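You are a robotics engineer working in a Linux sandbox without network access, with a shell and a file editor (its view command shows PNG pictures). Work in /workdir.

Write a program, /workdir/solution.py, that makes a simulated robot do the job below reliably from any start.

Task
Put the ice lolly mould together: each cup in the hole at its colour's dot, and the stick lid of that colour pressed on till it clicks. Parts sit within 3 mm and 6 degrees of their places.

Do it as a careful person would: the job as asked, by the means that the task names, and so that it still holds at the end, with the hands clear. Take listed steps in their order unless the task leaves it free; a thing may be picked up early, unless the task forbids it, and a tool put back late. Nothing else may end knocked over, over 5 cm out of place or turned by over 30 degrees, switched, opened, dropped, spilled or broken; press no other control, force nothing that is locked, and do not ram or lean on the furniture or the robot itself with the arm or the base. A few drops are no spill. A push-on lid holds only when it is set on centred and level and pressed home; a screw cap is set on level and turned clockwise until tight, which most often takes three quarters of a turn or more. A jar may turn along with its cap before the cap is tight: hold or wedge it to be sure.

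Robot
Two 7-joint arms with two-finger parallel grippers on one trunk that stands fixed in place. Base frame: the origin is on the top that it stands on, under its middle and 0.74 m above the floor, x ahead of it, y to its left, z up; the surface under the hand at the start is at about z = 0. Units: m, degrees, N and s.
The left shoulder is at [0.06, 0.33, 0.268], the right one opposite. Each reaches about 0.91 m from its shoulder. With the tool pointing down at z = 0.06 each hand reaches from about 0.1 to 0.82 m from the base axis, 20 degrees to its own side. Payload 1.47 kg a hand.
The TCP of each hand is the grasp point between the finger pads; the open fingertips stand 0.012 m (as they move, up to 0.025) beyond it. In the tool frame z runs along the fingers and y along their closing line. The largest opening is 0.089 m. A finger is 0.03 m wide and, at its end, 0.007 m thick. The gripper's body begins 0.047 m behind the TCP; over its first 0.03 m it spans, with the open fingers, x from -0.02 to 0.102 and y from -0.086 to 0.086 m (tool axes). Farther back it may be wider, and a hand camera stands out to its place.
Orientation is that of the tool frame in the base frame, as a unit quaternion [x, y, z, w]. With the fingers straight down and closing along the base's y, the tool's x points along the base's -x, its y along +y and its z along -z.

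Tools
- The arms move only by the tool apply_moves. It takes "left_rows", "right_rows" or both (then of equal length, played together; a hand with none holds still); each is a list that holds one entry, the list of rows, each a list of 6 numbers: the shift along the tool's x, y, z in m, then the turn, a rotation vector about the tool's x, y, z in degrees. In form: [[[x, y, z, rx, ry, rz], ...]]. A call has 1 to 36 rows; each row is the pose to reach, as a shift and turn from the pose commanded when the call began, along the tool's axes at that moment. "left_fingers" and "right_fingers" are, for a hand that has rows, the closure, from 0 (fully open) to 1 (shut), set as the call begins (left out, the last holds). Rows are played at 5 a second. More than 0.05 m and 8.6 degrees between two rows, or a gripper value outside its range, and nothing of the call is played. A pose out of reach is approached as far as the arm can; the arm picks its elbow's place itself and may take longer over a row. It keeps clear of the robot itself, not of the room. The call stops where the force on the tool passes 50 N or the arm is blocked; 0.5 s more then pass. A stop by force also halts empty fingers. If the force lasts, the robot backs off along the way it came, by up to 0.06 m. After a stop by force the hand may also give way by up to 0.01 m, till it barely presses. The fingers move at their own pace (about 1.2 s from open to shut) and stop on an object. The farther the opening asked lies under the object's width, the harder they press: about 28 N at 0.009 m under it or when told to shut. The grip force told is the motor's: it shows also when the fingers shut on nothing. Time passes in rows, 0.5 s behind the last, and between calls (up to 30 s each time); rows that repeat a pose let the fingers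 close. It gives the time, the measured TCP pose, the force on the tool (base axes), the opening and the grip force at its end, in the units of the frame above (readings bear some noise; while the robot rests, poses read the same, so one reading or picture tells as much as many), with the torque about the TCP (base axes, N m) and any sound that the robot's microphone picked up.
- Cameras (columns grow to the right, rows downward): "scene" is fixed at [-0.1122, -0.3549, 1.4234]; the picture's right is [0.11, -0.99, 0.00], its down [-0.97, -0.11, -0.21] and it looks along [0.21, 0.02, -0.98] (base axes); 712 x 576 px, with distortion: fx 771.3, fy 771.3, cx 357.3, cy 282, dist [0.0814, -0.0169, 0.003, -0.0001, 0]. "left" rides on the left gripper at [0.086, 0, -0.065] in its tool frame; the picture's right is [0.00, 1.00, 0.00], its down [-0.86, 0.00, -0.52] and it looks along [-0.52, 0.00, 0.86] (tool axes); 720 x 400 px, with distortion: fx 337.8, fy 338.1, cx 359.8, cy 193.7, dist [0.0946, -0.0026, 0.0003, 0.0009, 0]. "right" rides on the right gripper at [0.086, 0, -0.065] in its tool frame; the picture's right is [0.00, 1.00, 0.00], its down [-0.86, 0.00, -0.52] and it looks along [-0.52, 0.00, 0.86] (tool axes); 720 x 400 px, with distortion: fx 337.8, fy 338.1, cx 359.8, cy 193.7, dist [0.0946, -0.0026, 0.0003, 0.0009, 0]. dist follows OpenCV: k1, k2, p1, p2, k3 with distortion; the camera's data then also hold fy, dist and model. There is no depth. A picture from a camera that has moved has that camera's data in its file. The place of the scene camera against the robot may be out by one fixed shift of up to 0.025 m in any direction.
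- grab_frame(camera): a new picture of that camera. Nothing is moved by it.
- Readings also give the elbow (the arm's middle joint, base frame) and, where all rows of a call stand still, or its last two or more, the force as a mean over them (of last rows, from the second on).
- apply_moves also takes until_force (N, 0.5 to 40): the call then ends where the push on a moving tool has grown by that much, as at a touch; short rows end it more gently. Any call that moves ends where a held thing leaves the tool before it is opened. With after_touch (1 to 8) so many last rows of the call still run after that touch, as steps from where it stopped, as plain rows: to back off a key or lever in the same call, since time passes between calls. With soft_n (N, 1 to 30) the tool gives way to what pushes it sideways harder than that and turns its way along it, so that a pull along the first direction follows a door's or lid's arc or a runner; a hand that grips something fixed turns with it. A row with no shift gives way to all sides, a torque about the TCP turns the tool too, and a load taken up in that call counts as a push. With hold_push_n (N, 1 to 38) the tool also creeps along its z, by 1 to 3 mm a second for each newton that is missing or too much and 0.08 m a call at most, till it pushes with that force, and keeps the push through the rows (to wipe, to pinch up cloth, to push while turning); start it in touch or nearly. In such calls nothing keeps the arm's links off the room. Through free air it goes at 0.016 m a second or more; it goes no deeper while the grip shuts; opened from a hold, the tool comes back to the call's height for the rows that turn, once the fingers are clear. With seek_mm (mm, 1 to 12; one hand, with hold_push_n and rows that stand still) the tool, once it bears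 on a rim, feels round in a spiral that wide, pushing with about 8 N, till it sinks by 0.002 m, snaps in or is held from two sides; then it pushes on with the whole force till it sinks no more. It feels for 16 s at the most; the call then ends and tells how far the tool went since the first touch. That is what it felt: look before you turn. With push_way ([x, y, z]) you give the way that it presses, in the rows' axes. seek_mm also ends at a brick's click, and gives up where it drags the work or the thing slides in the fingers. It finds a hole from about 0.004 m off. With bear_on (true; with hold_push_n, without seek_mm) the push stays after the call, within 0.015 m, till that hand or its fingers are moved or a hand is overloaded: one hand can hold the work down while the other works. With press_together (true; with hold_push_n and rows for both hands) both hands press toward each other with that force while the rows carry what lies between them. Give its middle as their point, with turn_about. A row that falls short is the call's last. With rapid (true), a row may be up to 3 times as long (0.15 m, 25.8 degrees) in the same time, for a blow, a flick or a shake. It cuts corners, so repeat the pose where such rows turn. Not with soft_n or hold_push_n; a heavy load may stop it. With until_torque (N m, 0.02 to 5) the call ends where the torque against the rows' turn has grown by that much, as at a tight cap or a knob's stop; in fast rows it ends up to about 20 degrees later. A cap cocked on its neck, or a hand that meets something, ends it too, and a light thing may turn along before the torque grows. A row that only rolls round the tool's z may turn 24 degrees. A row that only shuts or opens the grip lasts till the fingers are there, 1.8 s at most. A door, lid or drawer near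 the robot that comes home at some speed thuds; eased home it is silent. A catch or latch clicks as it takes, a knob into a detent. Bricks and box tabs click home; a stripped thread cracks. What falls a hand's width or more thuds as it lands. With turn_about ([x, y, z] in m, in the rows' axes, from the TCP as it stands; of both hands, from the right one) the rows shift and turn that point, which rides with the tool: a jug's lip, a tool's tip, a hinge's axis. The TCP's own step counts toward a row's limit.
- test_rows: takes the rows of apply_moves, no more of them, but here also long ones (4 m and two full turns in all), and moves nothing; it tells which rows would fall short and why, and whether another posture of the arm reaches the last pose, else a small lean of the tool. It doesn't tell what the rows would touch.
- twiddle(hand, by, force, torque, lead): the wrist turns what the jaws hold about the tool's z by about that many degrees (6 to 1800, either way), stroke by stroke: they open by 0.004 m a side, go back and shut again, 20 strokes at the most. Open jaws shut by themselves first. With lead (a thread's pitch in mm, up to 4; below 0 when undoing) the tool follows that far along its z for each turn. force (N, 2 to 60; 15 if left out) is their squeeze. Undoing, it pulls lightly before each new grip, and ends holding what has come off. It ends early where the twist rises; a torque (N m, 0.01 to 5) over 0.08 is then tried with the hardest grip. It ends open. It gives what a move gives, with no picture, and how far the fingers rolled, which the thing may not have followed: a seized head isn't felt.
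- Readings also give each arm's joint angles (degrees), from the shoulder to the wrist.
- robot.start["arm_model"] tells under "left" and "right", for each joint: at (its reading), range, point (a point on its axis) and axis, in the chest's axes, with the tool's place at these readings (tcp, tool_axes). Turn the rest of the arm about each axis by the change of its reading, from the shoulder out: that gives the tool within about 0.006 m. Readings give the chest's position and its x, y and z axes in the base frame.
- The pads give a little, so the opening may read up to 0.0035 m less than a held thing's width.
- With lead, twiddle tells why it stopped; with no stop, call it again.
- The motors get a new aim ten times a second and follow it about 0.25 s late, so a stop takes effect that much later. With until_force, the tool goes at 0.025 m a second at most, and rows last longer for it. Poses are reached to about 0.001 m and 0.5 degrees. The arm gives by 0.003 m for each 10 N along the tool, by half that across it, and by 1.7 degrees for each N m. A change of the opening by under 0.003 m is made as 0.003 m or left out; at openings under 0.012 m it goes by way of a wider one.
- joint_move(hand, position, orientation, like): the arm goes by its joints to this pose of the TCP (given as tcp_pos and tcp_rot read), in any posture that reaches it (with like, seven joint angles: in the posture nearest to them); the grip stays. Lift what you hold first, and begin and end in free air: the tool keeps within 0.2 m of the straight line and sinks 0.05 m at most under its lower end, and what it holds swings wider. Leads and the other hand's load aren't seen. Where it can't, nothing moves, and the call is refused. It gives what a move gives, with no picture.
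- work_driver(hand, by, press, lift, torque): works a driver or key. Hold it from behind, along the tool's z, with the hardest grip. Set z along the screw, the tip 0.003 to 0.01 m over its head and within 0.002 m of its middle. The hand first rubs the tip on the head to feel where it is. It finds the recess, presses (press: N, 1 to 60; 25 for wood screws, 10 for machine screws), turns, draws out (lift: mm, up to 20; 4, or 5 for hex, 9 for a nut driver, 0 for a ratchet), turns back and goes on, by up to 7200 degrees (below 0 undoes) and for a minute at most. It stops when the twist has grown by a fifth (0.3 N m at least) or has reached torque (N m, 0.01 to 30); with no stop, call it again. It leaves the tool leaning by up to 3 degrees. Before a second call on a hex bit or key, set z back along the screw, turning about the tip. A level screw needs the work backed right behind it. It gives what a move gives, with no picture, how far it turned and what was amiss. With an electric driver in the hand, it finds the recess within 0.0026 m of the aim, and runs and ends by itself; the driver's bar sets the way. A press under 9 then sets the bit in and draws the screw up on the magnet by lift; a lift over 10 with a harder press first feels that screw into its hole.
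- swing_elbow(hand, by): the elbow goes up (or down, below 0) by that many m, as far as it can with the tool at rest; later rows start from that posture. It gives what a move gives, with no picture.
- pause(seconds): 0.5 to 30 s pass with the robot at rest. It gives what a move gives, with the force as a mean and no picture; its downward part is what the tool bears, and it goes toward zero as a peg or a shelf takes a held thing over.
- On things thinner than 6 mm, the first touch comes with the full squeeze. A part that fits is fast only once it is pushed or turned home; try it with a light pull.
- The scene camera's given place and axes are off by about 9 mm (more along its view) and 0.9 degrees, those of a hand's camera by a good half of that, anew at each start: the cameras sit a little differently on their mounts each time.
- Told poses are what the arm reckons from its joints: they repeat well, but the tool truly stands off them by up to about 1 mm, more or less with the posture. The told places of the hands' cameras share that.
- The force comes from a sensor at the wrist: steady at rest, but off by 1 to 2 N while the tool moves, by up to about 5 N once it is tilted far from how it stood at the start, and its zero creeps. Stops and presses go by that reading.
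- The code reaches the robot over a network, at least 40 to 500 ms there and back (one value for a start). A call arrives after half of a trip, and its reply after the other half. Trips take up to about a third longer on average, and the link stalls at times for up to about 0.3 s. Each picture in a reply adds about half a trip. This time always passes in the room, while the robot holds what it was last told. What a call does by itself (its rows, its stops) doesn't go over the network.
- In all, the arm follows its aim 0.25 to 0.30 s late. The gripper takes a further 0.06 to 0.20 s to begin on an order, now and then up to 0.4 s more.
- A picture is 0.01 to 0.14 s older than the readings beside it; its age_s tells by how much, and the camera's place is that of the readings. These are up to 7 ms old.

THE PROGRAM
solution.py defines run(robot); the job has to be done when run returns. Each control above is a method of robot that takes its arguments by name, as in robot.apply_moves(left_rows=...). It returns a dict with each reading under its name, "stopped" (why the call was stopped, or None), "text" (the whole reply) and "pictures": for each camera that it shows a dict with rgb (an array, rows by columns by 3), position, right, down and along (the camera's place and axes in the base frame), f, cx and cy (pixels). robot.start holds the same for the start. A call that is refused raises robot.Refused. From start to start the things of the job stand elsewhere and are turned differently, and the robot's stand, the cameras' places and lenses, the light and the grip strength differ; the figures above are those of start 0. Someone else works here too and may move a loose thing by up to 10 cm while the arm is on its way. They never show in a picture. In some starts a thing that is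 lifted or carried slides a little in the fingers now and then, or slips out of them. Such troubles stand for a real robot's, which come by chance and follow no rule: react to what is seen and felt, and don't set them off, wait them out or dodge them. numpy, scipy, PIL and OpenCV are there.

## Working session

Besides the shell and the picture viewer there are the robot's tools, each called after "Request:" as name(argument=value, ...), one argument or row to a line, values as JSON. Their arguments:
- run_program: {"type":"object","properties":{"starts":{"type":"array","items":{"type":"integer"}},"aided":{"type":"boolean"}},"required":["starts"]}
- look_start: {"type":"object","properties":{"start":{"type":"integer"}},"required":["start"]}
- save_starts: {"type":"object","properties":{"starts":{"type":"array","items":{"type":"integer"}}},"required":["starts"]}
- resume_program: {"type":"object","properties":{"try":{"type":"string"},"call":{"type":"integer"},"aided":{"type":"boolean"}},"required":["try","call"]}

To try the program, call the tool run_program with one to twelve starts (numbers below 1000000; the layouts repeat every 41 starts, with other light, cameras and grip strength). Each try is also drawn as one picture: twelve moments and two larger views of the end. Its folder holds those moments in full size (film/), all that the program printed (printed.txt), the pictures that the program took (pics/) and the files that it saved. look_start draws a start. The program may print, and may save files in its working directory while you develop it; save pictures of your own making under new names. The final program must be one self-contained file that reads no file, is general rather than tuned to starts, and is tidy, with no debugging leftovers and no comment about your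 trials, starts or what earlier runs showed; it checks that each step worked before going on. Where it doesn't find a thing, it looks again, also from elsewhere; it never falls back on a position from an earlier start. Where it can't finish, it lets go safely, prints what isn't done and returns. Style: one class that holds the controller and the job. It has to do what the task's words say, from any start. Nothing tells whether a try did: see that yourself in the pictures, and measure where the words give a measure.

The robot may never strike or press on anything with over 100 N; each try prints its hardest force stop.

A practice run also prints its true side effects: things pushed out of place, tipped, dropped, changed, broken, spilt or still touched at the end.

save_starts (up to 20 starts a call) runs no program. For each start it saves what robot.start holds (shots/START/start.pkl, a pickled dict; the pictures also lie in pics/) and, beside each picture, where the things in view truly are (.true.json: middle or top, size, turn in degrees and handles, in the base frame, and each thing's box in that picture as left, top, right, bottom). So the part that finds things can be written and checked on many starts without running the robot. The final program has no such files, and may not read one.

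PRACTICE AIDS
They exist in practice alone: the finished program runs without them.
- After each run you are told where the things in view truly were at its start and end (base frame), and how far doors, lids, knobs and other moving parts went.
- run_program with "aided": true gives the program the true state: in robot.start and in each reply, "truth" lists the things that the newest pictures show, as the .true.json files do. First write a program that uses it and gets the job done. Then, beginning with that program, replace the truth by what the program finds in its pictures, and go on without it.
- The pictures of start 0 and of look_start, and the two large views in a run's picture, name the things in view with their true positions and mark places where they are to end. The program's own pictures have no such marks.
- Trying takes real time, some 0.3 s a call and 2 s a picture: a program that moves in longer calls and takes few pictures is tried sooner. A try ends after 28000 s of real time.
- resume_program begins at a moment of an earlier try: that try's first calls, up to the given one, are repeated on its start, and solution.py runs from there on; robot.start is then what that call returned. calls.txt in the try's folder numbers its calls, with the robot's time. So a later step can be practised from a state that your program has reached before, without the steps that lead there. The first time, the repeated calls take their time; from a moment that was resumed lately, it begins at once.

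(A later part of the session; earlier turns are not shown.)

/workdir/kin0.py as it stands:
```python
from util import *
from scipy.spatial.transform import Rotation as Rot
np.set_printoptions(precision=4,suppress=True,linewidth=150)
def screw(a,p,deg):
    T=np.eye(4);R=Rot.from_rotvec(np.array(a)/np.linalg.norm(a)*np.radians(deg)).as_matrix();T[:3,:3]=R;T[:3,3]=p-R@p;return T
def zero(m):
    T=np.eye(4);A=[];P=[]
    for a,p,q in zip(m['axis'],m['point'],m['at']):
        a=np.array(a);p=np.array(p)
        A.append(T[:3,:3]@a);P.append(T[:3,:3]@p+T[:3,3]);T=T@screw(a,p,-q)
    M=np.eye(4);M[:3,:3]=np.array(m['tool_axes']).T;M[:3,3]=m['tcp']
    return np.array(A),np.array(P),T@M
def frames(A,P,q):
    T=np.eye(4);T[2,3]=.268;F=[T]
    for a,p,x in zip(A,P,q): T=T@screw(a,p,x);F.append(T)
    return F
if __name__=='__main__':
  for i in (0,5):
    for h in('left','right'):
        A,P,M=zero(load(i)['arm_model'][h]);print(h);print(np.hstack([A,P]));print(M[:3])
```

```bash
cd /workdir; cat src/b_models.py
```

```text
# ---------------------------------------------------------------- solids

def boxes(frame, sizes):
    """Boxes from rows (middle, half sizes, radius of the upright edges), as rows (middle, axes, sizes)."""
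    sizes = np.array(sizes, float).reshape(-1, 7)
    return np.c_[carry(frame, sizes[:, :3]), np.tile(frame[:3, :3].ravel(), (len(sizes), 1)), sizes[:, 3:]]


def within_boxes(points, solids):
    """Points in the frame of each box."""
    axes = solids[:, 3:12].reshape(-1, 3, 3)
    local = (points.reshape(-1, 3) @ axes.transpose(1, 0, 2).reshape(3, -1)).reshape(-1, len(solids), 3)
    return local - np.einsum("bi,bij->bj", solids[:, :3], axes)


def box_distances(points, solids):
    over = np.abs(within_boxes(points, solids)) - solids[:, 12:15]
    x, y, z = over[..., 0] + solids[:, 15], over[..., 1] + solids[:, 15], over[..., 2]
    flat = np.hypot(np.maximum(x, 0), np.maximum(y, 0)) + np.minimum(np.maximum(x, y), 0) - solids[:, 15]
    return np.hypot(np.maximum(flat, 0), np.maximum(z, 0)) + np.minimum(np.maximum(flat, z), 0)


def clearance(centres, radii, solids, enough=0.05):
    """For each set of balls (sets, balls, 3), its least distance from the boxes, up to enough."""
    least = np.full(len(centres), enough)
    low, high = centres.min(0), centres.max(0)
    span = np.linalg.norm(high - low, axis=1) / 2 + radii + enough
    radii = np.broadcast_to(radii, span.shape)
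    near = box_distances((low + high) / 2, solids) < span[:, None]
    for k in np.flatnonzero(near.any(0)):
        balls = near[:, k]
        gaps = box_distances(centres[:, balls], solids[k:k + 1]).reshape(len(centres), -1) - radii[balls]
        least = np.minimum(least, gaps.min(1))
    return least


def ball_clearance(centres, radii, others, other_radii):
    """For each set of balls, its least distance from other balls (one set, or one for each)."""
    squares = ((centres ** 2).sum(-1)[..., None] + (others ** 2).sum(-1)[..., None, :]
               - 2 * centres @ np.swapaxes(others, -1, -2))
    return (np.sqrt(np.maximum(squares, 0)) - radii[:, None] - other_radii).min((1, 2))


def carry_all(frames, points):
    return points @ np.swapaxes(frames[:, :3, :3], 1, 2) + frames[:, None, :3, 3]


def blocked(eye, points, solids):
    """Which points lie behind or inside a box, as seen from the eye."""
    flat = points.reshape(-1, 3)
    middle = flat.mean(0)
    line = eye + np.linspace(0, 1, 16)[:, None] * (middle - eye)
    span = np.linalg.norm(flat - middle, axis=1).max() + np.linalg.norm(middle - eye) / 30
    solids = solids[box_distances(line, solids).min(0) < span]
    if not len(solids):
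        return np.zeros(points.shape[:-1], bool)
    start = within_boxes(eye, solids)
    way = within_boxes(flat, solids) - start + 1e-12
    half = solids[:, 12:15] - solids[:, 15:] * (0.1, 0.1, 0)
    a, b = (-half - start) / way, (half - start) / way
    enter, leave = np.minimum(a, b).max(2), np.maximum(a, b).min(2)
    return ((enter < leave) & (enter > 0) & (enter < 0.998)).any(1).reshape(points.shape[:-1])


# ---------------------------------------------------------------- the robot

WIDEST = 0.089
# Balls round an arm's links (link, x, y, z, radius), from its shoulder with all joints at zero; y is inward.
LINK_BALLS = np.array([
    (0, 0, 0, -0.24, 0.056), (0, 0, 0, -0.19, 0.05), (0, 0, 0, -0.15, 0.05), (0, 0, 0, -0.11, 0.05),
    (1, 0, 0, -0.06, 0.052), (1, 0, -0.005, 0, 0.058), (1, 0, 0.04, 0, 0.055),
    (2, 0, 0.08, 0, 0.058), (2, 0, 0.08, 0.06, 0.052), (2, 0, 0.06, 0.115, 0.055), (2, 0, 0.01, 0.13, 0.055),
    (2, 0, 0, 0.18, 0.05), (3, 0.02, 0, 0.235, 0.052), (3, 0.0525, 0.005, 0.293, 0.055),
    (3, 0.0525, -0.035, 0.293, 0.05), (4, 0.0525, -0.078, 0.293, 0.052), (4, 0.015, -0.078, 0.335, 0.047),
    (4, -0.025, -0.078, 0.375, 0.05), (4, -0.025, -0.04, 0.375, 0.048), (4, -0.025, 0, 0.38, 0.052),
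    (4, -0.025, 0, 0.44, 0.047), (5, -0.025, 0, 0.49, 0.045), (5, -0.025, -0.03, 0.535, 0.04),
    (5, -0.025, -0.06, 0.58, 0.036), (5, -0.025, -0.058, 0.6355, 0.046), (6, -0.025, -0.02, 0.6355, 0.046),
    (6, -0.025, 0.02, 0.6355, 0.05), (6, -0.065, 0, 0.63, 0.048), (6, -0.101, 0, 0.625, 0.052),
    (6, -0.101, 0, 0.68, 0.045)])
MAST = np.vstack([
    boxes(pose(), [(0, 0, 0.023, 0.047, 0.047, 0.023, 0.047), (0, 0, 0.065, 0.037, 0.037, 0.02, 0.03),
                   (-0.02, 0, 0.094, 0.08, 0.026, 0.014, 0.005), (0.06, 0.33, 0.006, 0.064, 0.064, 0.006, 0.064),
                   (0.06, -0.33, 0.006, 0.064, 0.064, 0.006, 0.064)]),
    boxes(shift(-0.005, 0, 0.1) @ turn("y", -14), [(0, 0, 0.42, 0.024, 0.02, 0.42, 0.015)])])


def fingertip(width):
    """How far the fingertips stand beyond the TCP at this opening."""
    return np.sqrt(0.055 ** 2 - (width / 2 - 0.008) ** 2) - 0.0295


def knuckle(width):
    """The y and z of the outermost corner of a finger's linkage."""
    return 0.044 + 0.39 * width, -0.042 - 0.3 * width


def hand_balls(width):
    """Balls (x, y, z, radius) round the gripper at this opening, in the tool frame."""
    pad, tip, (corner_y, corner_z) = width / 2, fingertip(width), knuckle(width)
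    side = [(x, pad + 0.0035, tip - z, 0.0035)
            for x in np.linspace(-0.0118, 0.0118, 5) for z in np.linspace(0.0033, 0.038, 6)]
    side += [(0, pad + 0.007, tip - z, 0.0065) for z in (0.017, 0.027, 0.037)]
    side += [(x, pad + 0.01, tip - 0.047, 0.008) for x in (-0.007, 0.007)]
    side += [(0, *point, 0.009) for point in np.linspace((pad + 0.02, tip - 0.052), (corner_y, corner_z), 3)]
    side += [(0, (corner_y + 0.04) / 2, corner_z - 0.008, 0.01), (0, 0.04, -0.17, 0.02)]
    side += [(x, y, -0.058, 0.012) for x in (-0.011, 0.016) for y in (0.008, 0.025, 0.041)]
    side += [(0.002, 0.024, -0.085, 0.033), (0, 0.015, -0.12, 0.039)]
    side = np.array(side)
    middle = [(0, 0, -0.155, 0.044), (-0.04, 0, -0.095, 0.023), (-0.04, 0, -0.11, 0.023),
              (0.091, 0, -0.081, 0.02), (0.068, 0, -0.1, 0.011), (0.05, 0, -0.113, 0.011)]
    return np.vstack([side, side * (1, -1, 1, 1), middle])


def hand_boxes(tool, width):
    """What of a gripper can hide things from a camera."""
    pad, tip = width / 2, fingertip(width)
    side = np.array([(0, pad + 0.004, tip - 0.021, 0.016, 0.0045, 0.022, 0),
                     (0, pad + 0.01, tip - 0.027, 0.009, 0.005, 0.017, 0),
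                     (0, pad + 0.012, tip - 0.052, 0.016, 0.012, 0.012, 0),
                     (0, pad + 0.035, tip - 0.064, 0.009, 0.017, 0.014, 0)])
    body = (0, 0, -0.11, 0.034, 0.053, 0.063, 0)
    return boxes(tool, np.vstack([side, side * (1, -1, 1, 1, 1, 1, 1), body]))


def build_arm(model, chest):
    """An arm's axes, tool and balls with all joints at zero, in the base frame."""
    undo, axes, points = chest, [], []
    for axis, point, angle in zip(np.array(model["axis"]), np.array(model["point"]), model["at"]):
        axis = axis / np.linalg.norm(axis)
        axes.append(undo[:3, :3] @ axis)
        points.append(carry(undo, point))
        undo = undo @ pose(point) @ nudge(np.r_[0, 0, 0, -np.radians(angle) * axis]) @ pose(-point)
    tool = undo @ pose(model["tcp"], Rotation.from_matrix(np.array(model["tool_axes"]).T).as_matrix())
    side = np.sign(points[0][1])
    limits = np.array(model["range"], float) + (4, -4)
    limits[3] = 12, 174
    return Record(axes=np.array(axes), points=np.array(points), tool=tool, side=side, low=limits[:, 0],
                  high=limits[:, 1], links=LINK_BALLS[:, 0].astype(int), radii=LINK_BALLS[:, 4],
                  balls=points[0] + LINK_BALLS[:, 1:4] * (1, -side, 1),
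                  crosses=np.array([np.cross(np.eye(3), axis) for axis in axes]))


def link_frames(arm, joints):
    """For postures (n, 7), the displacement of the base and of each link: (n, 8, 4, 4)."""
    angles = np.radians(joints)[..., None, None]
    turns = np.eye(3) + np.sin(angles) * arm.crosses + (1 - np.cos(angles)) * (arm.crosses @ arm.crosses)
    steps = np.tile(np.eye(4), (len(joints), 8, 1, 1))
    steps[:, 1:, :3, :3] = turns
    steps[:, 1:, :3, 3] = arm.points - (turns @ arm.points[..., None])[..., 0]
    for k in range(2, 8):
        steps[:, k] = steps[:, k - 1] @ steps[:, k]
    return steps


def tool_at(arm, joints):
    return link_frames(arm, np.array([joints]))[0, 7] @ arm.tool


def arm_balls(arm, joints):
    """For postures (n, 7), the centres of the links' balls and the tool poses."""
    frames = link_frames(arm, joints)
    owners = frames[:, arm.links]
    return (owners[..., :3, :3] @ arm.balls[..., None])[..., 0] + owners[..., :3, 3], frames[:, 7] @ arm.tool


def solve_arm(arm, tools, seeds):
    """Postures near the seeds that reach these tool poses, and which of them do."""
    joints = np.array(seeds, float)
    errors = np.ones(len(joints))
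    active = np.arange(len(joints))
    for _ in range(30):
        frames = link_frames(arm, joints[active])
        tool = frames[:, 7] @ arm.tool
        error = np.c_[tools[active, :3, 3] - tool[:, :3, 3], 0.25 * (tools[active, :3, 2] - tool[:, :3, 2])]
        errors[active] = np.linalg.norm(error, axis=1)
        axes = (frames[:, :6, :3, :3] @ arm.axes[:6, :, None])[..., 0]
        points = (frames[:, :6, :3, :3] @ arm.points[:6, :, None])[..., 0] + frames[:, :6, :3, 3]
        slope = np.concatenate([np.cross(axes, tool[:, None, :3, 3] - points),
                                0.25 * np.cross(axes, tool[:, None, :3, 2])], axis=2)
        step = np.linalg.solve(slope @ np.swapaxes(slope, 1, 2) + 2e-4 * np.eye(6), slope @ error[..., None])[..., 0]
        step *= np.minimum(1, 0.4 / (np.abs(step).max(1, keepdims=True) + 1e-9))
        joints[active, :6] = np.clip(joints[active, :6] + np.degrees(step), arm.low[:6], arm.high[:6])
        active = active[errors[active] > 2e-4]
        if not len(active):
            break
    tool = link_frames(arm, joints)[:, 7] @ arm.tool
    roll = np.arctan2((tools[:, :3, 0] * tool[:, :3, 1]).sum(1), (tools[:, :3, 0] * tool[:, :3, 0]).sum(1))
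    joints[:, 6] = (joints[:, 6] + np.degrees(roll) * np.sign(arm.axes[6] @ arm.tool[:3, 2]) + 180) % 360 - 180
    return joints, (errors < 1e-3) & (joints[:, 6] > arm.low[6]) & (joints[:, 6] < arm.high[6])


def seed_postures(arm, tools):
    """Elbow-up postures to start from, with the elbow swung to several sides: (n, kinds, 7)."""
    wrists = tools[:, :3, 3] - 0.24 * tools[:, :3, 2] - arm.points[0]
    bearing = -arm.side * np.degrees(np.arctan2(wrists[:, 1], wrists[:, 0]))
    extent = np.clip(np.hypot(wrists[:, 0], wrists[:, 1]), 0.15, 0.7)
    shoulder, elbow = np.interp(extent, (0.15, 0.7), (-55, 45)), np.interp(extent, (0.15, 0.7), (168, 60))
    kinds = [np.c_[bearing + swing, shoulder, np.full(len(tools), -swing), elbow,
                   np.tile((0, 75, 0), (len(tools), 1))] for swing in (0, 35, -35, 70, -70)]
    return np.stack(kinds, axis=1)


# ---------------------------------------------------------------- the things

PLATE = 0.066
HOLES = np.array([(x, y, PLATE) for y in (0.032, -0.032) for x in (-0.07, 0, 0.07)])
DOTS = HOLES * (1, 1.75, 1)
DOT_AREA = np.pi * 0.0045 ** 2
CUP_SEAT = -0.055       # a seated cup's foot, from the middle of its hole
LID_SEAT = 0.078        # the lower edge of a lid that is pressed home, from its cup's foot
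STAND = [(0, 0, 0.065, 0.113, 0.0615, 0.001, 0), (-0.112, 0, 0.033, 0.001, 0.0615, 0.033, 0),
         (0.112, 0, 0.033, 0.001, 0.0615, 0.033, 0)]
LEAFLET_FACE = turn("y", 25) @ shift(z=0.146)
# The other things on the table: the face that each is found by (its pose and half sizes), its boxes,
# and the ranges of x and heading to look in.
FIXTURES = {
    "leaflet": Record(face=LEAFLET_FACE @ turn("y", -90), half=(0.146, 0.21), x=(0.42, 0.62), yaw=(-16, 16),
                      solids=[(LEAFLET_FACE, (0.02, 0, 0, 0.021, 0.212, 0.148, 0)),
                              (pose(), (0.13, 0, 0.08, 0.065, 0.212, 0.08, 0))]),
    "block": Record(face=shift(z=0.056), half=(0.1, 0.08), x=(0.1, 0.56), yaw=(-90, 82),
                    solids=[(pose(), (0, 0, 0.028, 0.1, 0.08, 0.028, 0))]),
    "drainer": Record(face=shift(z=0.024), half=(0.1, 0.08), x=(0.1, 0.56), yaw=(-90, 82),
                      solids=[(pose(), (0, 0, 0.012, 0.1, 0.08, 0.012, 0))]),
    "carton": Record(face=shift(z=0.055) @ turn("y", -90), half=(0.055, 0.1075), x=(0.52, 0.7), yaw=(-24, 24),
                     solids=[(pose(), (0.028, 0, 0.06, 0.035, 0.115, 0.06, 0))])}


def build_grasps(shape, sites):
    """All the ways to take a part by these sites: the tool's pose in the part's frame, and how good each is."""
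    grasps = []
    solids = boxes(pose(), shape.sizes)
    for (name, height, closing, width, reaches, cost), angle, flip in product(sites, range(-180, 180, 15), (0, 180)):
        for rank, reach in enumerate(reaches):
            tool = (shift(z=height) @ turn("z", 90 if closing == "x" else 0) @ turn("y", 180 + angle)
                    @ turn("z", flip) @ shift(z=reach - fingertip(width)))
            balls = hand_balls(width + 0.006)
            if clearance(carry(tool, balls[:, :3])[None], balls[:, 3], solids)[0] > 0.0012:
                final = name in ("neck", "handle") and abs(angle) <= 30
                grasps.append(Record(site=name, tool=tool, width=width, angle=angle, rank=rank, final=final,
                                     cost=cost + 0.15 * rank + (0.02 * abs(angle) if final else 0)))
    return grasps


def build_shape(solids, sizes, tilts, sites):
    shape = Record(solids=solids, sizes=sizes, corners=np.vstack(solids))
    filling = np.vstack([row[:3] + np.array(list(product(*[
        np.linspace(-half, half, int(half / 0.0045) + 2) * 0.85 for half in row[3:6]]))) for row in np.array(sizes)])
    filling = filling[box_distances(filling, boxes(pose(), sizes)).min(1) < -1e-4]
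    shape.filling = filling[np.random.default_rng(0).permutation(len(filling))[:150]]
    shape.skin = np.vstack([shape.corners[::2], shape.filling[:60]])
    shape.middle = shape.filling.mean(0)
    shape.rests = [shift(z=-carry(tilt, shape.corners)[:, 2].min()) @ tilt for tilt in tilts]
    shape.grasps = build_grasps(shape, sites)
    return shape


def build_shapes():
    """A cup's frame lies in its foot and a lid's in its lower edge; x runs along them and z up."""
    cup = build_shape(
        [loft((0, 0.0195, 0.0088, 0.005), (0.055, 0.0224, 0.0115, 0.008)),
         loft((0.055, 0.0275, 0.0168, 0.013), (0.0575, 0.0275, 0.0168, 0.013)),
         loft((0.0575, 0.0226, 0.0122, 0.0085), (0.085, 0.0236, 0.013, 0.009))],
        [(0, 0, 0.0275, 0.0215, 0.0107, 0.0275, 0.006), (0, 0, 0.0562, 0.0275, 0.017, 0.0013, 0.013),
         (0, 0, 0.0712, 0.0235, 0.013, 0.0138, 0.009)],
        [pose(), turn("x", 82), turn("y", 82), turn("x", 180)],
        [("neck", 0.072, "y", 0.026, (0.011, 0.007, 0.002), 0), ("neck", 0.072, "x", 0.047, (0.011, 0.007), 0.8),
         ("body", 0.028, "x", 0.043, (0.01, 0.005), 0), ("body", 0.028, "y", 0.022, (0.015, 0.008), 0.2)])
    lid = build_shape(
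        [loft((0, 0.0273, 0.0166, 0.0125), (0.0095, 0.0273, 0.0166, 0.0125)),
         blade(0, 0.0442, 0.0133, 0.0053, 0.006), blade(-0.048, 0.009, 0.005, 0.0016, 0.0047)],
        [(0, 0, 0.0048, 0.0273, 0.0167, 0.0048, 0.0125), (0, 0, 0.0268, 0.0135, 0.006, 0.0173, 0),
         (0, 0, -0.024, 0.005, 0.0016, 0.024, 0)],
        [pose(), turn("x", 108), turn("y", 114), turn("x", 72)],
        [("handle", 0.028, "y", 0.012, (0.0155, 0.011, 0.006), 0), ("skirt", 0.005, "x", 0.0545, (0.013, 0.008), 0),
         ("skirt", 0.005, "y", 0.0335, (0.015, 0.004), 0.2), ("stick", -0.028, "x", 0.01, (0.012, 0.006), 0.3),
         ("stick", -0.028, "y", 0.0032, (0.014, 0.008), 0.3), ("edges", 0.028, "x", 0.027, (0.012, 0.005), 1.0)])
    return {"cup": cup, "lid": lid}
```

```bash
cd /workdir; cat src/c_vision.py; echo ------; cat ex.py; echo -----; cat solution.py
```

```text
# ---------------------------------------------------------------- pictures

def balance(rgb):
    """The picture without its colour cast, which is taken from the grey things in it."""
    image = rgb.astype(np.float32)
    sample = image[::4, ::4].reshape(-1, 3)
    gain = np.ones(3, np.float32)
    for limit in (0.35, 0.2, 0.12):
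        tones = sample * gain
        grey = (tones.max(1) > 50) & (sample.max(1) < 240) & (np.ptp(tones, axis=1) < limit * tones.max(1))
        if grey.sum() > 100:
            gain = 1 / np.median(sample[grey] / sample[grey].mean(1, keepdims=True), axis=0)
    return image * gain


def classify(image):
    """For each pixel the index of its colour, WOOD, or -1."""
    hue, purity, value = cv2.split(cv2.cvtColor(cv2.GaussianBlur(image, (0, 0), 0.7), cv2.COLOR_RGB2HSV))
    hue = (hue + 30) % 360 - 30
    vivid = (purity > 0.36) & (purity * value > 18)
    labels = np.full(hue.shape, -1, np.int8)
    labels[(hue > 29) & (hue < 44) & (purity > 0.27) & (purity * value > 14)] = WOOD
    rules = {"red": (hue > -20) & (hue < 12),
             "orange": (hue >= 12) & (hue < 31.5) & (purity > 0.36 + 0.04 * np.clip(hue - 24, 0, 8)),
             "yellow": (hue < 62) & ((hue > 42.5) & (purity > 0.5) | (hue > 33) & (purity > 0.94)),
             "green": (hue > 85) & (hue < 150),
             "blue": (hue > 198) & (hue < 242),
             "purple": (hue > 255) & (hue < 315)}
    for name, rule in rules.items():
        labels[rule & vivid] = COLOURS.index(name)
    # The shaded inside of an orange or yellow cup looks redder than its outside.
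    for name, shade in (("orange", "red"), ("yellow", "orange")):
        own = (labels == COLOURS.index(name)).astype(np.uint8)
        outlines = cv2.findContours(own, cv2.RETR_EXTERNAL, cv2.CHAIN_APPROX_SIMPLE)[0]
        filled = cv2.drawContours(own, outlines, -1, 1, -1) > 0
        labels[filled & np.isin(labels, (COLOURS.index(shade), WOOD)) & (purity > 0.85)] = COLOURS.index(name)
    return labels


def project(view, points):
    """The pixels of points in the base frame; far outside the picture for those behind the camera."""
    local = (np.asarray(points) - view.camera[:3, 3]) @ view.camera[:3, :3]
    depth = np.maximum(local[..., 2], 1e-4)
    x, y = local[..., 0] / depth, local[..., 1] / depth
    k1, k2, p1, p2, k3 = view.dist
    r2 = np.minimum(x * x + y * y, 2.5)
    gain = 1 + r2 * (k1 + r2 * (k2 + r2 * k3))
    pixels = np.stack([x * gain + 2 * p1 * x * y + p2 * (r2 + 2 * x * x),
                       y * gain + 2 * p2 * x * y + p1 * (r2 + 2 * y * y)], axis=-1)
    pixels = np.clip(pixels * view.focal + view.middle, -3000, 3000)
    return np.where(local[..., 2:] > 0.005, pixels, -3000.0)


def rays(view, pixels):
    """Unit directions in the base frame through these pixels."""
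    matrix = np.array([[view.focal[0], 0, view.middle[0]], [0, view.focal[1], view.middle[1]], [0, 0, 1]])
    flat = cv2.undistortPoints(np.array(pixels, float).reshape(-1, 1, 2), matrix, view.dist).reshape(-1, 2)
    ways = np.c_[flat, np.ones(len(flat))] @ view.camera[:3, :3].T
    return ways / np.linalg.norm(ways, axis=1, keepdims=True)


def on_plane(view, pixels, height):
    ways = rays(view, pixels)
    return view.camera[:3, 3] + ways * ((height - view.camera[2, 3]) / np.minimum(ways[:, 2:], -1e-3))


def lookup(image, pixels, outside):
    columns, rows = np.rint(pixels[..., 0]).astype(int), np.rint(pixels[..., 1]).astype(int)
    within = (columns >= 0) & (columns < image.shape[1]) & (rows >= 0) & (rows < image.shape[0])
    values = image[np.where(within, rows, 0), np.where(within, columns, 0)]
    values[~within] = outside
    return values


def interpolate(image, pixels):
    pixels = pixels.astype(np.float32)
    return cv2.remap(image, pixels[..., 0], pixels[..., 1], cv2.INTER_LINEAR, borderMode=cv2.BORDER_REPLICATE)


def outline(view, solids, frame, spacing):
    """Points along the outline of a group of convex solids: in its own frame, as pixels, and their normals."""
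    hulls = []
    for corners in solids:
        pixels = project(view, carry(frame, corners))
        order = cv2.convexHull(pixels.astype(np.float32), returnPoints=False).ravel()
        sides = pixels[np.roll(order, -1)] - pixels[order]
        lengths = np.linalg.norm(sides, axis=1) + 1e-9
        hulls.append((corners[order], pixels[order], sides, lengths, sides[:, ::-1] * (1, -1) / lengths[:, None]))
    found = []
    for k, (corners, pixels, sides, lengths, normals) in enumerate(hulls):
        ends = np.cumsum(lengths)
        marks = np.arange(spacing / 2, ends[-1], max(spacing, ends[-1] / 150))
        side = np.searchsorted(ends, marks)
        share = (1 - (ends[side] - marks) / lengths[side])[:, None]
        at = pixels[side] + share * sides[side]
        free = np.ones(len(at), bool)
        for j, (_, others, _, _, facing) in enumerate(hulls):
            if j != k:
                free &= ((at + 2 * normals[side]) @ facing.T - (others * facing).sum(1)).max(1) > 1.0
        points = corners[side] + share * (np.roll(corners, -1, axis=0)[side] - corners[side])
        found.append(np.c_[points, normals[side]][free])
    found = np.vstack(found)
    return found[:, :3], project(view, carry(frame, found[:, :3])), found[:, 3:]


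def edge_offsets(view, colour, pixels, normals, reach):
    """How far along each normal a colour ends, to a fraction of a pixel, and how far to trust that."""
    steps = np.arange(-reach - 3, reach + 3.1, 0.5)
    track = pixels[:, None] + steps[:, None] * normals[:, None]
    labels = lookup(view.labels, track, -2)
    own = labels == colour
    ends = own[:, 5:-7] & own[:, 6:-6] & ~own[:, 7:-5] & ~own[:, 8:-4] & ~own[:, 10:-2]
    distance = np.where(ends, np.abs(steps[6:-6]), np.inf)
    index = distance.argmin(1) + 6
    rows = np.arange(len(pixels))
    window = interpolate(view.image, track)[rows[:, None], index[:, None] + np.arange(-5, 6)].astype(float)
    window -= 0.7 * window.mean(2, keepdims=True)
    contrast = window[:, 0] - window[:, -1]
    share = ((window - window[:, -1:]) * contrast[:, None]).sum(2) / ((contrast ** 2).sum(1, keepdims=True) + 1e-6)
    offsets = steps[index] - 2.75 + 0.5 * np.clip(share, 0, 1).sum(1)
    beyond = labels[rows, index + 4]
    trust = np.isfinite(distance.min(1)) * np.where((beyond >= 0) & (beyond < WOOD), 0.4, 1.0) * (beyond != -2)
    return offsets, trust * (np.linalg.norm(contrast, axis=1) > 10)


------
import numpy as np,pickle,time
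from scipy.spatial.transform import Rotation as Rot
from kin0 import zero,frames
def pose(p,R):
    T=np.eye(4);T[:3,:3]=R;T[:3,3]=p;return T
def down(yaw,pitch=0,roll=0):
    return (Rot.from_euler('z',yaw,degrees=True)*Rot.from_quat([0,1,0,0])*Rot.from_euler('yx',[pitch,roll],degrees=True)).as_matrix()
class Ex:
    def __init__(s,robot):
        s.robot=robot;s.r=robot.start;s.log=[]
        s.m={h:zero(pickle.load(open('/workdir/shots/0/start.pkl','rb'))['arm_model'][h]) for h in('left','right')}
        s.cmd={h:s.tcp(h) for h in('left','right')}
        s.truth={t['name']:t for t in robot.start.get('truth',[])}
    def tcp(s,h): return pose(s.r[h+'_tcp_pos'],Rot.from_quat(s.r[h+'_tcp_rot']).as_matrix())
    def q(s,h): return np.array(s.r[h+'_joint angles'])
    def ik(s,h,T,q):
        A,P,M=s.m[h];q=np.array(q,float)
        for _ in range(100):
            F=frames(A,P,q);E=F[-1]@M
            e=np.r_[T[:3,3]-E[:3,3],.3*Rot.from_matrix(T[:3,:3]@E[:3,:3].T).as_rotvec()]
            if np.linalg.norm(e)<1e-4:return q
            J=np.array([np.r_[np.cross(f[:3,:3]@a,E[:3,3]-f[:3,:3]@p-f[:3,3]),.3*f[:3,:3]@a] for f,a,p in zip(F,A,P)]).T
            d=J.T@np.linalg.solve(J@J.T+1e-4*np.eye(6),e);q+=np.degrees(d)*min(1,.3/abs(d).max())
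    def take(s,r):
        s.r=r
        for t in r.get('truth',[]): s.truth[t['name']]=t
        if r['stopped']: print('STOP',r['stopped'])
        return r
    def jm(s,h,T):
        q=s.ik(h,T,[20 if h=='left' else 20,0,0,100,0,80,0])
        q[6]=(q[6]+180)%360-180
        try: s.take(s.robot.joint_move(hand=h,position=list(T[:3,3]),orientation=list(Rot.from_matrix(T[:3,:3]).as_quat()),like=list(q)))
        except s.robot.Refused as e: print('refused',e);return False
        s.cmd[h]=T; print(h,'want',q.round(0),'got',s.q(h),'err',(s.tcp(h)[:3,3]-T[:3,3]).round(4),s.r['time_s']);return True
    def lin(s,h,T,step=.02,fingers=None,hold=0,**kw):
        D=np.linalg.inv(s.cmd[h])@T;v=np.r_[D[:3,3],Rot.from_matrix(D[:3,:3]).as_rotvec(degrees=True)]
        n=int(max(1,np.ceil(np.linalg.norm(v[:3])/step),np.ceil(np.linalg.norm(v[3:])/8)))
        a={h+'_rows':[[list(v*(i+1)/n) for i in range(n)]+[list(v)]*hold]}
        if fingers is not None:a[h+'_fingers']=fingers
        s.take(s.robot.apply_moves(**a,**kw));s.cmd[h]=s.tcp(h) if s.r['stopped'] else T
        return s.r
    def shot(s,cam,tag,h=None):
        r=s.robot.grab_frame(camera=cam);p=r['pictures'][cam]
        s.log.append(dict(tag=tag,cam=cam,pic=p,tcp={h:s.tcp(h) for h in s.cmd},q={h:s.q(h) for h in s.cmd},w={h:s.r[h+'_width'] for h in s.cmd},truth=r.get('truth')))
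    def aim(s,h,X,yaw,pitch,dist):
        R=down(yaw,pitch);c=np.array(X)-dist*R@np.array([-.52,0,.854])
        return pose(c-R@np.array([.086,0,-.065]),R)
    def save(s): pickle.dump(s.log,open('log.pkl','wb'))
-----
import sys;sys.path.insert(0,'/workdir')
from ex import *
def show(e,h,tag):
    r=e.r;print(tag,r['time_s'],r[h+'_tcp_pos'],r[h+'_contact_force'],r[h+'_moment'],r[h+'_width'],r[h+'_grasp_force'],[l for l in r['text'].split('\n') if not l.startswith(('left_','right_','chest','time','left joints','right joints'))])
def run(robot):
    e=Ex(robot)
    st=np.array([.362,.064,.066]);hole=st+Rot.from_euler('z',-3,degrees=True).apply([0,.032,0])
    e.jm('right',pose([.3,-.25,.3],down(0)))
    for yaw,p in ((0,25),(-60,-5),(-130,25),(-200,0)):
        if e.jm('left',e.aim('left',st,yaw,p,.25)): e.shot('left','cal')
    G=pose([.335,.391,.0915],down(-94));up=pose([0,0,.1],np.eye(3))
    e.jm('left',up@G);e.lin('left',up@G,fingers=.55,hold=1);e.shot('left','pre')
    e.lin('left',G);show(e,'left','at')
    e.lin('left',G,fingers=.85,hold=0);show(e,'left','shut')
    e.lin('left',up@G);show(e,'left','up');e.shot('left','held')
    e.jm('left',pose([.33,.05,.3],down(-90)))
    e.jm('right',e.aim('right',[.33,.05,.265],90,-58.7,.17))
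    for yaw in(-90,-45,0):
        e.jm('left',pose([.33,.05,.3],down(yaw)));e.shot('right','cupheld');e.shot('left','held')
    e.jm('right',pose([.3,-.25,.3],down(0)))
    P=pose(hole+[0,0,.03],down(-3))
    e.jm('left',up@P);e.shot('left','over')
    e.lin('left',pose([0,0,.04],np.eye(3))@P);e.shot('left','over')
    e.lin('left',pose([0,0,-.008],np.eye(3))@P,step=.004,until_force=4);show(e,'left','seat')
    e.lin('left',e.cmd['left'],fingers=.6,hold=1);show(e,'left','open')
    e.lin('left',up@P);e.shot('left','placed');print(e.truth['yellow lolly cup'])
    e.jm('left',pose([.33,.35,.3],down(0)))
    for yaw,p in ((0,25),(60,-5),(130,25),(200,0)):
        if e.jm('right',e.aim('right',st,yaw,p,.25)): e.shot('right','cal')
    G=pose([.248,-.251,.093],down(86))
    e.jm('right',up@G);e.lin('right',up@G,fingers=.7,hold=1);e.shot('right','pre')
    e.lin('right',G);show(e,'right','at')
    e.lin('right',G,fingers=1,hold=0);show(e,'right','shut')
    e.lin('right',up@G);show(e,'right','up');e.shot('right','lidheld')
    c=e.truth['yellow lolly cup'];top=c['foot_top_z'][1]
    P=pose([*c['centre'][:2],top+.037],down(c['yaw']))
    e.jm('right',up@P);e.shot('right','lidover')
    e.lin('right',pose([0,0,.01],np.eye(3))@P);e.shot('right','lidover');show(e,'right','over')
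    e.lin('right',pose([0,0,-.012],np.eye(3))@P,step=.002,until_force=3);show(e,'right','touch')
    for i in range(14):
        e.lin('right',pose([0,0,-.001],np.eye(3))@e.cmd['right'],hold=1);show(e,'right','push')
        if e.r['right_contact_force'][2]>36:break
    e.lin('right',pose([0,0,.008],np.eye(3))@e.cmd['right'],hold=1);show(e,'right','relax')
    e.lin('right',e.cmd['right'],fingers=.7,hold=1)
    e.lin('right',up@P);e.shot('right','done');print(e.truth['yellow stick lid'],e.truth['yellow lolly cup'])
    e.save()
```

```bash
cd /workdir; cat stats.py util.py cal0.py shape0.py; ls shots/0 shots/0/pics; cat shots/0/pics/000_scene.true.json | head -c 3500; ls runs/005_start5/pics runs/006_start5/pics runs/007_start3/pics | tr '\n' ' '
```

```text
import json,pickle,numpy as np
def things(i):
    th={}
    for c in ['scene','left','right']:
        for t in json.load(open(f'shots/{i}/pics/000_{c}.true.json'))['things']: th[t['name']]=t
    return th
if __name__=='__main__':
  names=set()
  for i in list(range(44))+[79,82]:
    th=things(i); names|=set(th)
    f=lambda n:(str(th[n]['centre'][:2])+str(int(th[n]['yaw']))) if n in th else '-'
    cups=[t for n,t in th.items() if 'lolly cup' in n]; lids=[t for n,t in th.items() if 'lid' in n]
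    print(i,'stand',f('lolly stand'),'leaf',f('leaflet'),'cups',[(t['tilt']) for t in cups],'lids',[t['tilt'] for t in lids])
  print(names)
  import cv2
  img=np.full((800,1700,3),255,np.uint8)
  P=lambda x,y:(int(850-y*1000),int(750-x*1000))
  for i in range(41):
    for n,t in things(i).items():
        col=(255,0,0) if 'lolly cup' in n else (0,0,255) if 'lid' in n else (0,0,0) if 'stand' in n else (0,160,0) if 'leaf' in n else (0,200,255) if 'bisc' in n else None
        if col: cv2.circle(img,P(*t['centre'][:2]),4,col,-1 if t['tilt']>45 or 'stand' in n else 1)
  for y in (.33,-.33): cv2.circle(img,P(.06,y),63,(128,128,128),2)
  for x in np.arange(0,.8,.1): cv2.line(img,P(x,-.9),P(x,.9),(220,220,220)); cv2.putText(img,'%.1f'%x,P(x,.84),0,.5,(0,0,0))
  for y in np.arange(-.8,.9,.1): cv2.line(img,P(-.1,y),P(.8,y),(220,220,220)); cv2.putText(img,'%.1f'%y,P(-.04,y),0,.5,(0,0,0))
  cv2.imwrite('pics/spread.png',img)
import json,pickle,numpy as np,cv2
from stats import things
def load(i): return pickle.load(open(f'/workdir/shots/{i}/start.pkl','rb'))
def proj(p,X):
    X=np.asarray(X,float)-p['position']; x=X@p['right'];y=X@p['down'];z=X@p['along']
    z=np.where(z>1e-3,z,1e-3);x=x/z;y=y/z;k1,k2,p1,p2,k3=p['dist'];r2=np.minimum(x*x+y*y,2.5);d=1+k1*r2+k2*r2*r2+k3*r2**3
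    return np.stack([p['cx']+p['f']*(x*d+2*p1*x*y+p2*(r2+2*x*x)),p['cy']+p['fy']*(y*d+p1*(r2+2*y*y)+2*p2*x*y)],-1)
def ortho(p,z=0,res=0.003,xr=(-.2,.9),yr=(-1,1.)):
    xs=np.arange(xr[1],xr[0],-res);ys=np.arange(yr[1],yr[0],-res)
    X=np.stack(list(np.meshgrid(xs,ys,indexing='ij'))+[np.full((len(xs),len(ys)),z)],-1)
    uv=proj(p,X).astype(np.float32)
    return cv2.remap(np.ascontiguousarray(p['rgb'][...,::-1]),uv[...,0],uv[...,1],cv2.INTER_LINEAR)
from util import *
from scipy.spatial.transform import Rotation as Rot
from scipy.optimize import least_squares
np.set_printoptions(precision=4,suppress=True,linewidth=150)
L=pickle.load(open('runs/005_start5/log.pkl','rb'))
def camT(p):
    T=np.eye(4);T[:3,0]=p['right'];T[:3,1]=p['down'];T[:3,2]=p['along'];T[:3,3]=p['position'];return T
def adj(p,x):
    D=np.eye(4);D[:3,:3]=Rot.from_rotvec(x[3:6]).as_matrix();D[:3,3]=x[:3];T=camT(p)@D
    q=dict(p);q.update(right=T[:3,0],down=T[:3,1],along=T[:3,2],position=T[:3,3]);return q
def S(x):
    c,s=np.cos(x[3]),np.sin(x[3]);return np.array([[c,-s,0],[s,c,0],[0,0,1]]),np.array(x[:3])
D0=np.array([[x,y,0] for y in(.053,-.053) for x in(-.07,0,.07)])
x0=[.282,.032,.066,np.radians(23)]
obs=[]
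for l in L[:6]:
    p=l['pic'];R,t=S(x0);uv=proj(p,D0@R.T+t);im=p['rgb'].astype(float);o=[]
    ch=im.max(2)-im.min(2)
    for u in uv:
        a,b=int(u[0])-20,int(u[1])-20;w=ch[b:b+41,a:a+41];m=(w>w.max()*.5).astype(np.uint8)
        n,lab,st,ce=cv2.connectedComponentsWithStats(m);k=1+np.argmin(np.linalg.norm(ce[1:]-20,axis=1))
        mm=cv2.dilate((lab==k).astype(np.uint8),np.ones((5,5)))>0;ww=np.clip((w-np.median(w))/(np.median(w[lab==k])-np.median(w)),0,1)*mm
        yy,xx=np.mgrid[:41,:41];o.append([a+(ww*xx).sum()/ww.sum(),b+(ww*yy).sum()/ww.sum()])
    obs.append(np.array(o))
def f(x): return np.concatenate([(proj(adj(l['pic'],x),x[6:].reshape(-1,3))-o).ravel() for l,o in zip(L,obs)]+[x[:3]/.005*.3,x[3:6]/.01*.3])
R,t=S(x0);r=least_squares(f,np.r_[np.zeros(6),(D0@R.T+t).ravel()],loss='soft_l1',f_scale=.5)
X=r.x[:6]
if __name__=='__main__':
    print(r.x[:3],np.degrees(r.x[3:6]),np.std(r.fun));print(r.fun[:72].reshape(6,12).round(1));print((r.x[6:].reshape(-1,3)-t)@R)
    cov=np.linalg.inv(r.jac.T@r.jac)*.3**2;print(np.sqrt(np.diag(cov))[:9])
    P=r.x[6:].reshape(-1,3);c=P.mean(0);d=P[2]+P[5]-P[0]-P[3];R,t=S([*c,np.arctan2(d[1],d[0])]);print(c,np.degrees(np.arctan2(d[1],d[0])))
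    xs=np.arange(-.125,.125,.0002);ys=np.arange(.07,-.07,-.0002);G=np.stack([*np.meshgrid(xs,ys),np.zeros((len(ys),len(xs)))],-1)@R.T+t
    acc=[]
    for l in L[:6]:
        uv=proj(adj(l['pic'],X),G).astype(np.float32);acc.append(cv2.remap(l['pic']['rgb'],uv[...,0],uv[...,1],cv2.INTER_CUBIC).astype(np.float32))
    im=np.mean(acc,0)[...,::-1].astype(np.uint8).copy()
    for x in np.arange(-.12,.121,.01): cv2.line(im,(int(round((x+.125)/.0002)),340),(int(round((x+.125)/.0002)),360),(0,0,255))
    cv2.imwrite('pics/m.png',im)
    g=np.mean([np.hypot(cv2.Sobel(a.mean(2),-1,1,0),cv2.Sobel(a.mean(2),-1,0,1)) for a in acc],0)
    from scipy.signal import find_peaks
    for y in(.028,-.028):
        k=int((.07-y)/.0002);pr=g[k-15:k+15].mean(0);print(xs[find_peaks(pr,prominence=6,distance=20)[0]])
    for x in(-.08,-.01,.06):
        k=int((x+.125)/.0002);pr=g[:,k-15:k+15].mean(1);print(ys[find_peaks(pr,prominence=6,distance=20)[0]])
exec(open('src/a_geometry.py').read());exec(open('src/c_vision.py').read())
import pickle,sys
np.set_printoptions(precision=2,suppress=True,linewidth=170)
def mk(l,X):
    p=l['pic'];v=Record(image=balance(p['rgb']),focal=np.array([p['f'],p['fy']]),middle=np.array([p['cx'],p['cy']]),dist=p['dist'],camera=pose(p['position'],np.c_[p['right'],p['down'],p['along']])@nudge(X));v.labels=classify(v.image);return v
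def cup(s):
    a0,b0,r0,zc,a1,b1,r1,t,ac,bc,rc,a2,b2,r2,H=s/1000
    return [loft((0,a0,b0,r0),(zc,a1,b1,r1)),loft((zc,ac,bc,rc),(zc+t,ac,bc,rc)),loft((zc+t,a2,b2,r2),(H,a2,b2,r2))]
def lid(s):
    a,b,r,h,hw,ht,hr,H,sw,st,S=s/1000
    return [loft((0,a,b,r),(h,a,b,r)),blade(-.0,H,hw,ht,hr),blade(-S,h,sw,st,sw*.95)]
def fit(fn,s,objs,its=14):
    s=np.array(s,float);s0=s.copy()
    for it in range(its):
        reach=10 if it<4 else 5 if it<8 else 3;free=it>=3
        J=[];r=[];n=len(s)+6*len(objs)
        for k,o in enumerate(objs):
            for v in o['views']:
                sol=fn(s)
                tag=[np.c_[c] for c in sol]
                P,uv,N=outline(v,sol,o['T'],2)
                off,w=edge_offsets(v,o['c'],uv,N,reach)
                j=np.zeros((len(P),n))
                for i in range(6): j[:,len(s)+6*k+i]=((project(v,carry(o['T']@nudge(np.eye(6)[i]*1e-5),P))-uv)*N).sum(1)/1e-5
                allc=np.vstack(sol);pc=project(v,carry(o['T'],allc))
                part=np.repeat(np.arange(3),[len(c) for c in sol])
                # support vertex of the solid that owns each sample
                sup=np.array([((pc[part==q]@N.T).max(0)-(uv*N).sum(1)) for q in range(3)]);own=np.abs(sup).argmin(0)
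                for i in range(len(s)):
                    pc2=project(v,carry(o['T'],np.vstack(fn(s+np.eye(len(s))[i]*.05))))
                    A=np.where(part[:,None]==own[None],pc@N.T,-1e9);top=np.argsort(-A,0)[:2]
                    d=(pc2-pc)/.05;dd=np.linalg.norm(pc[top]-uv[None],axis=2)+1e-3;ww=(1/dd)/(1/dd).sum(0)
                    j[:,i]=((d[top]*N[None]).sum(2)*ww).sum(0)*free
                w=w/(1+(off/(reach/6))**2)
                J.append(j*np.sqrt(w)[:,None]);r.append(off*np.sqrt(w))
        J=np.vstack(J);r=np.concatenate(r);D=np.diag(np.r_[np.full(len(s),.3),np.tile([1e4]*3+[10]*3,len(objs))])
        x=np.linalg.solve(J.T@J+D,J.T@r);s+=x[:len(s)]
        for k,o in enumerate(objs):o['T']=o['T']@nudge(x[len(s)+6*k:][:6])
    print(s,'rms',r.std())
    tiles=[]
    for o in objs:
        print(o['T'][:3,3]*1000,heading(o['T']),lean(o['T']),'low',min(carry(o['T'],c)[:,2].min() for c in fn(s))*1000)
        for v in o['views']:
            P,uv,N=outline(v,fn(s),o['T'],2);c=uv.mean(0);h=max(np.ptp(uv,axis=0))*.6;k=120/h
            im=cv2.warpAffine(v.image[...,::-1].clip(0,255).astype(np.uint8),np.array([[k,0,120-k*c[0]],[0,k,120-k*c[1]]]),(240,240),flags=cv2.INTER_CUBIC)
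            for u in (uv-c)*k+120: cv2.circle(im,(int(round(u[0])),int(round(u[1]))),0,(255,255,255))
            tiles.append(im)
    return s,tiles
if __name__=='__main__':
    L=pickle.load(open('runs/005_start5/log.pkl','rb'));X=np.r_[.0026,-.001,-.0004,np.radians([.5076,.3873,.1115])]
    V=[mk(l,X if l['cam']=='right' else np.zeros(6)) for l in L]
    best=None
    T=level(.252,-.389,.02,60)@turn('x',108)
    lids=[dict(T=T,c=2,views=V[6:11]),dict(T=level(.36,-.133,.02,80)@turn('x',108),c=5,views=[V[1],V[3]]),dict(T=level(.265,-.157,.052,106),c=3,views=[V[0],V[3]])]
    for o in lids[:2]:
        sc=[]
        for sg in(108,-108):
            T=level(*o['T'][:3,3],heading(o['T']))@turn('x',sg);P,uv,N=outline(o['views'][0],lid(np.array([27,17,11,11,14,4,9,44,5.5,2,48])),T,2)
            sc.append(((lookup(o['views'][0].labels,uv-3*N,-1)==o['c']).mean(),sg,T))
        o['T']=max(sc,key=lambda a:a[0])[2]
    s,t1=fit(lid,[27,17,11,11,14,4,9,44,5.5,2,48],lids)
    cups=[dict(T=level(.196,.24,0,-68),c=5,views=[V[3]]+V[12:16]),dict(T=level(.354,.204,0.005,-96),c=0,views=[V[0],V[12]])]
    sc=[]
    s0=np.array([19,9,5,59,23,13,7,3,27.5,17,11,24,14,8,85.])
    for sg in(82,-82):
        T=level(.192,.356,.015,-63)@turn('x',sg)@shift(z=-.0425);P,uv,N=outline(V[12],cup(s0),T,2);sc.append(((lookup(V[12].labels,uv-3*N,-1)==1).mean(),sg,T))
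    cups.append(dict(T=max(sc,key=lambda a:a[0])[2],c=1,views=V[12:16]))
    s,t2=fit(cup,s0,cups)
    t=t1+t2
    while len(t)%7:t.append(t[0]*0)
    cv2.imwrite('pics/m.png',np.vstack([np.hstack(t[i:i+7]) for i in range(0,len(t),7)]))
shots/0:
pics
start.pkl

shots/0/pics:
000_left.json
000_left.png
000_left.true.json
000_right.json
000_right.png
000_right.true.json
000_scene.json
000_scene.png
000_scene.true.json
{"time_s": 0.0, "things": [{"name": "lolly stand", "centre": [0.326, -0.311, 0.033], "size": [0.22, 0.12, 0.066], "yaw": -56.0, "tilt": 0, "foot_top_z": [0.0, 0.066], "box": [300, 153, 435, 250]}, {"name": "red lolly cup", "centre": [0.205, -0.097, 0.048], "size": [0.055, 0.034, 0.085], "yaw": -89.0, "tilt": 0, "foot_top_z": [0.005, 0.09], "box": [228, 247, 259, 271]}, {"name": "yellow lolly cup", "centre": [0.172, 0.085, 0.043], "size": [0.055, 0.034, 0.085], "yaw": 8.0, "tilt": 0, "foot_top_z": [0.0, 0.085], "box": [130, 250, 156, 283]}, {"name": "blue lolly cup", "centre": [0.274, -0.01, 0.048], "size": [0.055, 0.034, 0.085], "yaw": -89.0, "tilt": 0, "foot_top_z": [0.005, 0.09], "box": [185, 206, 217, 230]}, {"name": "green lolly cup", "centre": [0.373, -0.052, 0.043], "size": [0.055, 0.034, 0.085], "yaw": 28.0, "tilt": 0, "foot_top_z": [0.0, 0.085], "box": [221, 153, 244, 189]}, {"name": "purple lolly cup", "centre": [0.318, 0.103, 0.043], "size": [0.055, 0.034, 0.085], "yaw": 136.0, "tilt": 0, "foot_top_z": [0.0, 0.085], "box": [128, 174, 163, 207]}, {"name": "orange lolly cup", "centre": [0.135, -0.098, 0.048], "size": [0.055, 0.034, 0.085], "yaw": -89.0, "tilt": 0, "foot_top_z": [0.005, 0.09], "box": [222, 285, 254, 307]}, {"name": "red stick lid", "centre": [0.456, -0.554, 0.02], "size": [0.054, 0.034, 0.092], "yaw": 117.0, "tilt": 108, "foot_top_z":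 [-0.01, 0.049], "box": [485, 141, 514, 180]}, {"name": "yellow stick lid", "centre": [0.284, -0.71, 0.02], "size": [0.054, 0.034, 0.092], "yaw": 66.0, "tilt": 108, "foot_top_z": [-0.01, 0.049], "box": [564, 236, 594, 276]}, {"name": "blue stick lid", "centre": [0.079, -0.591, 0.02], "size": [0.054, 0.034, 0.092], "yaw": 132.0, "tilt": 108, "foot_top_z": [-0.01, 0.049], "box": [487, 348, 524, 379]}, {"name": "green stick lid", "centre": [0.022, -0.482, 0.02], "size": [0.054, 0.034, 0.092], "yaw": -141.0, "tilt": 108, "foot_top_z": [-0.01, 0.049], "box": [461, 369, 466, 381]}, {"name": "purple stick lid", "centre": [0.354, -0.635, 0.054], "size": [0.054, 0.034, 0.092], "yaw": -10.0, "tilt": 3, "foot_top_z": [0.007, 0.101], "box": [533, 195, 556, 226]}, {"name": "orange stick lid", "centre": [0.29, -0.507, 0.054], "size": [0.054, 0.034, 0.092], "yaw": -90.0, "tilt": 0, "foot_top_z": [0.008, 0.1], "box": [456, 227, 487, 247]}, {"name": "leaflet", "centre": [0.579, -0.313, 0.133], "size": [0.42, 0.193, 0.265], "yaw": -96.0, "tilt": 0, "foot_top_z": [0.0, 0.265], "box": [266, -13, 518, 160]}, {"name": "biscuit box", "centre": [0.65, 0.23, 0.055], "size": [0.215, 0.055, 0.11], "yaw": -82.0, "tilt": 0, "foot_top_z": [0.0, 0.11], "box": [44, -9, 170, 49]}, {"name": "cup drainer", "centre": [0.205, -0.054, 0.012], "size": [0.16, 0.2, 0.024], "yaw": -89.0, "tilt": 0, "foot_top_z": [0.0, 0.024], "box": [174, 209, 274, 320]}]}runs/005_start5/pics: 000_left.json 000_left.png 000_right.json 000_right.png 000_scene.json 000_scene.png 003_right.json 003_right.png 006_right.json 006_right.png 009_right.json 009_right.png 011_right.json 011_right.png 014_right.json 014_right.png 016_right.json 016_right.png 022_right.json 022_right.png 024_right.json 024_right.png 026_right.json 026_right.png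 029_right.json 029_right.png 031_right.json 031_right.png 035_right.json 035_right.png 040_left.json 040_left.png 042_left.json 042_left.png 044_left.json 044_left.png 047_left.json 047_left.png  runs/006_start5/pics: 000_left.json 000_left.png 000_right.json 000_right.png 000_scene.json 000_scene.png 006_right.json 006_right.png 008_right.json 008_right.png 011_right.json 011_right.png 012_left.json 012_left.png 014_right.json 014_right.png 016_right.json 016_right.png 017_left.json 017_left.png 021_right.json 021_right.png 023_right.json 023_right.png 027_right.json 027_right.png 029_right.json 029_right.png  runs/007_start3/pics: 000_left.json 000_left.png 000_right.json 000_right.png 000_scene.json 000_scene.png 003_left.json 003_left.png 006_left.json 006_left.png 008_left.json 008_left.png 011_left.json 011_left.png 014_left.json 014_left.png 020_left.json 020_left.png 025_right.json 025_right.png 026_left.json 026_left.png 028_right.json 028_right.png 029_left.json 029_left.png 032_right.json 032_right.png 033_left.json 033_left.png 037_left.json 037_left.png 039_left.json 039_left.png 044_left.json 044_left.png 048_right.json 048_right.png 051_right.json 051_right.png 053_right.json 053_right.png 056_right.json 056_right.png 060_right.json 060_right.png 065_right.json 065_right.png 068_right.json 068_right.png 070_right.json 070_right.png 093_right.json 093_right.png 
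```

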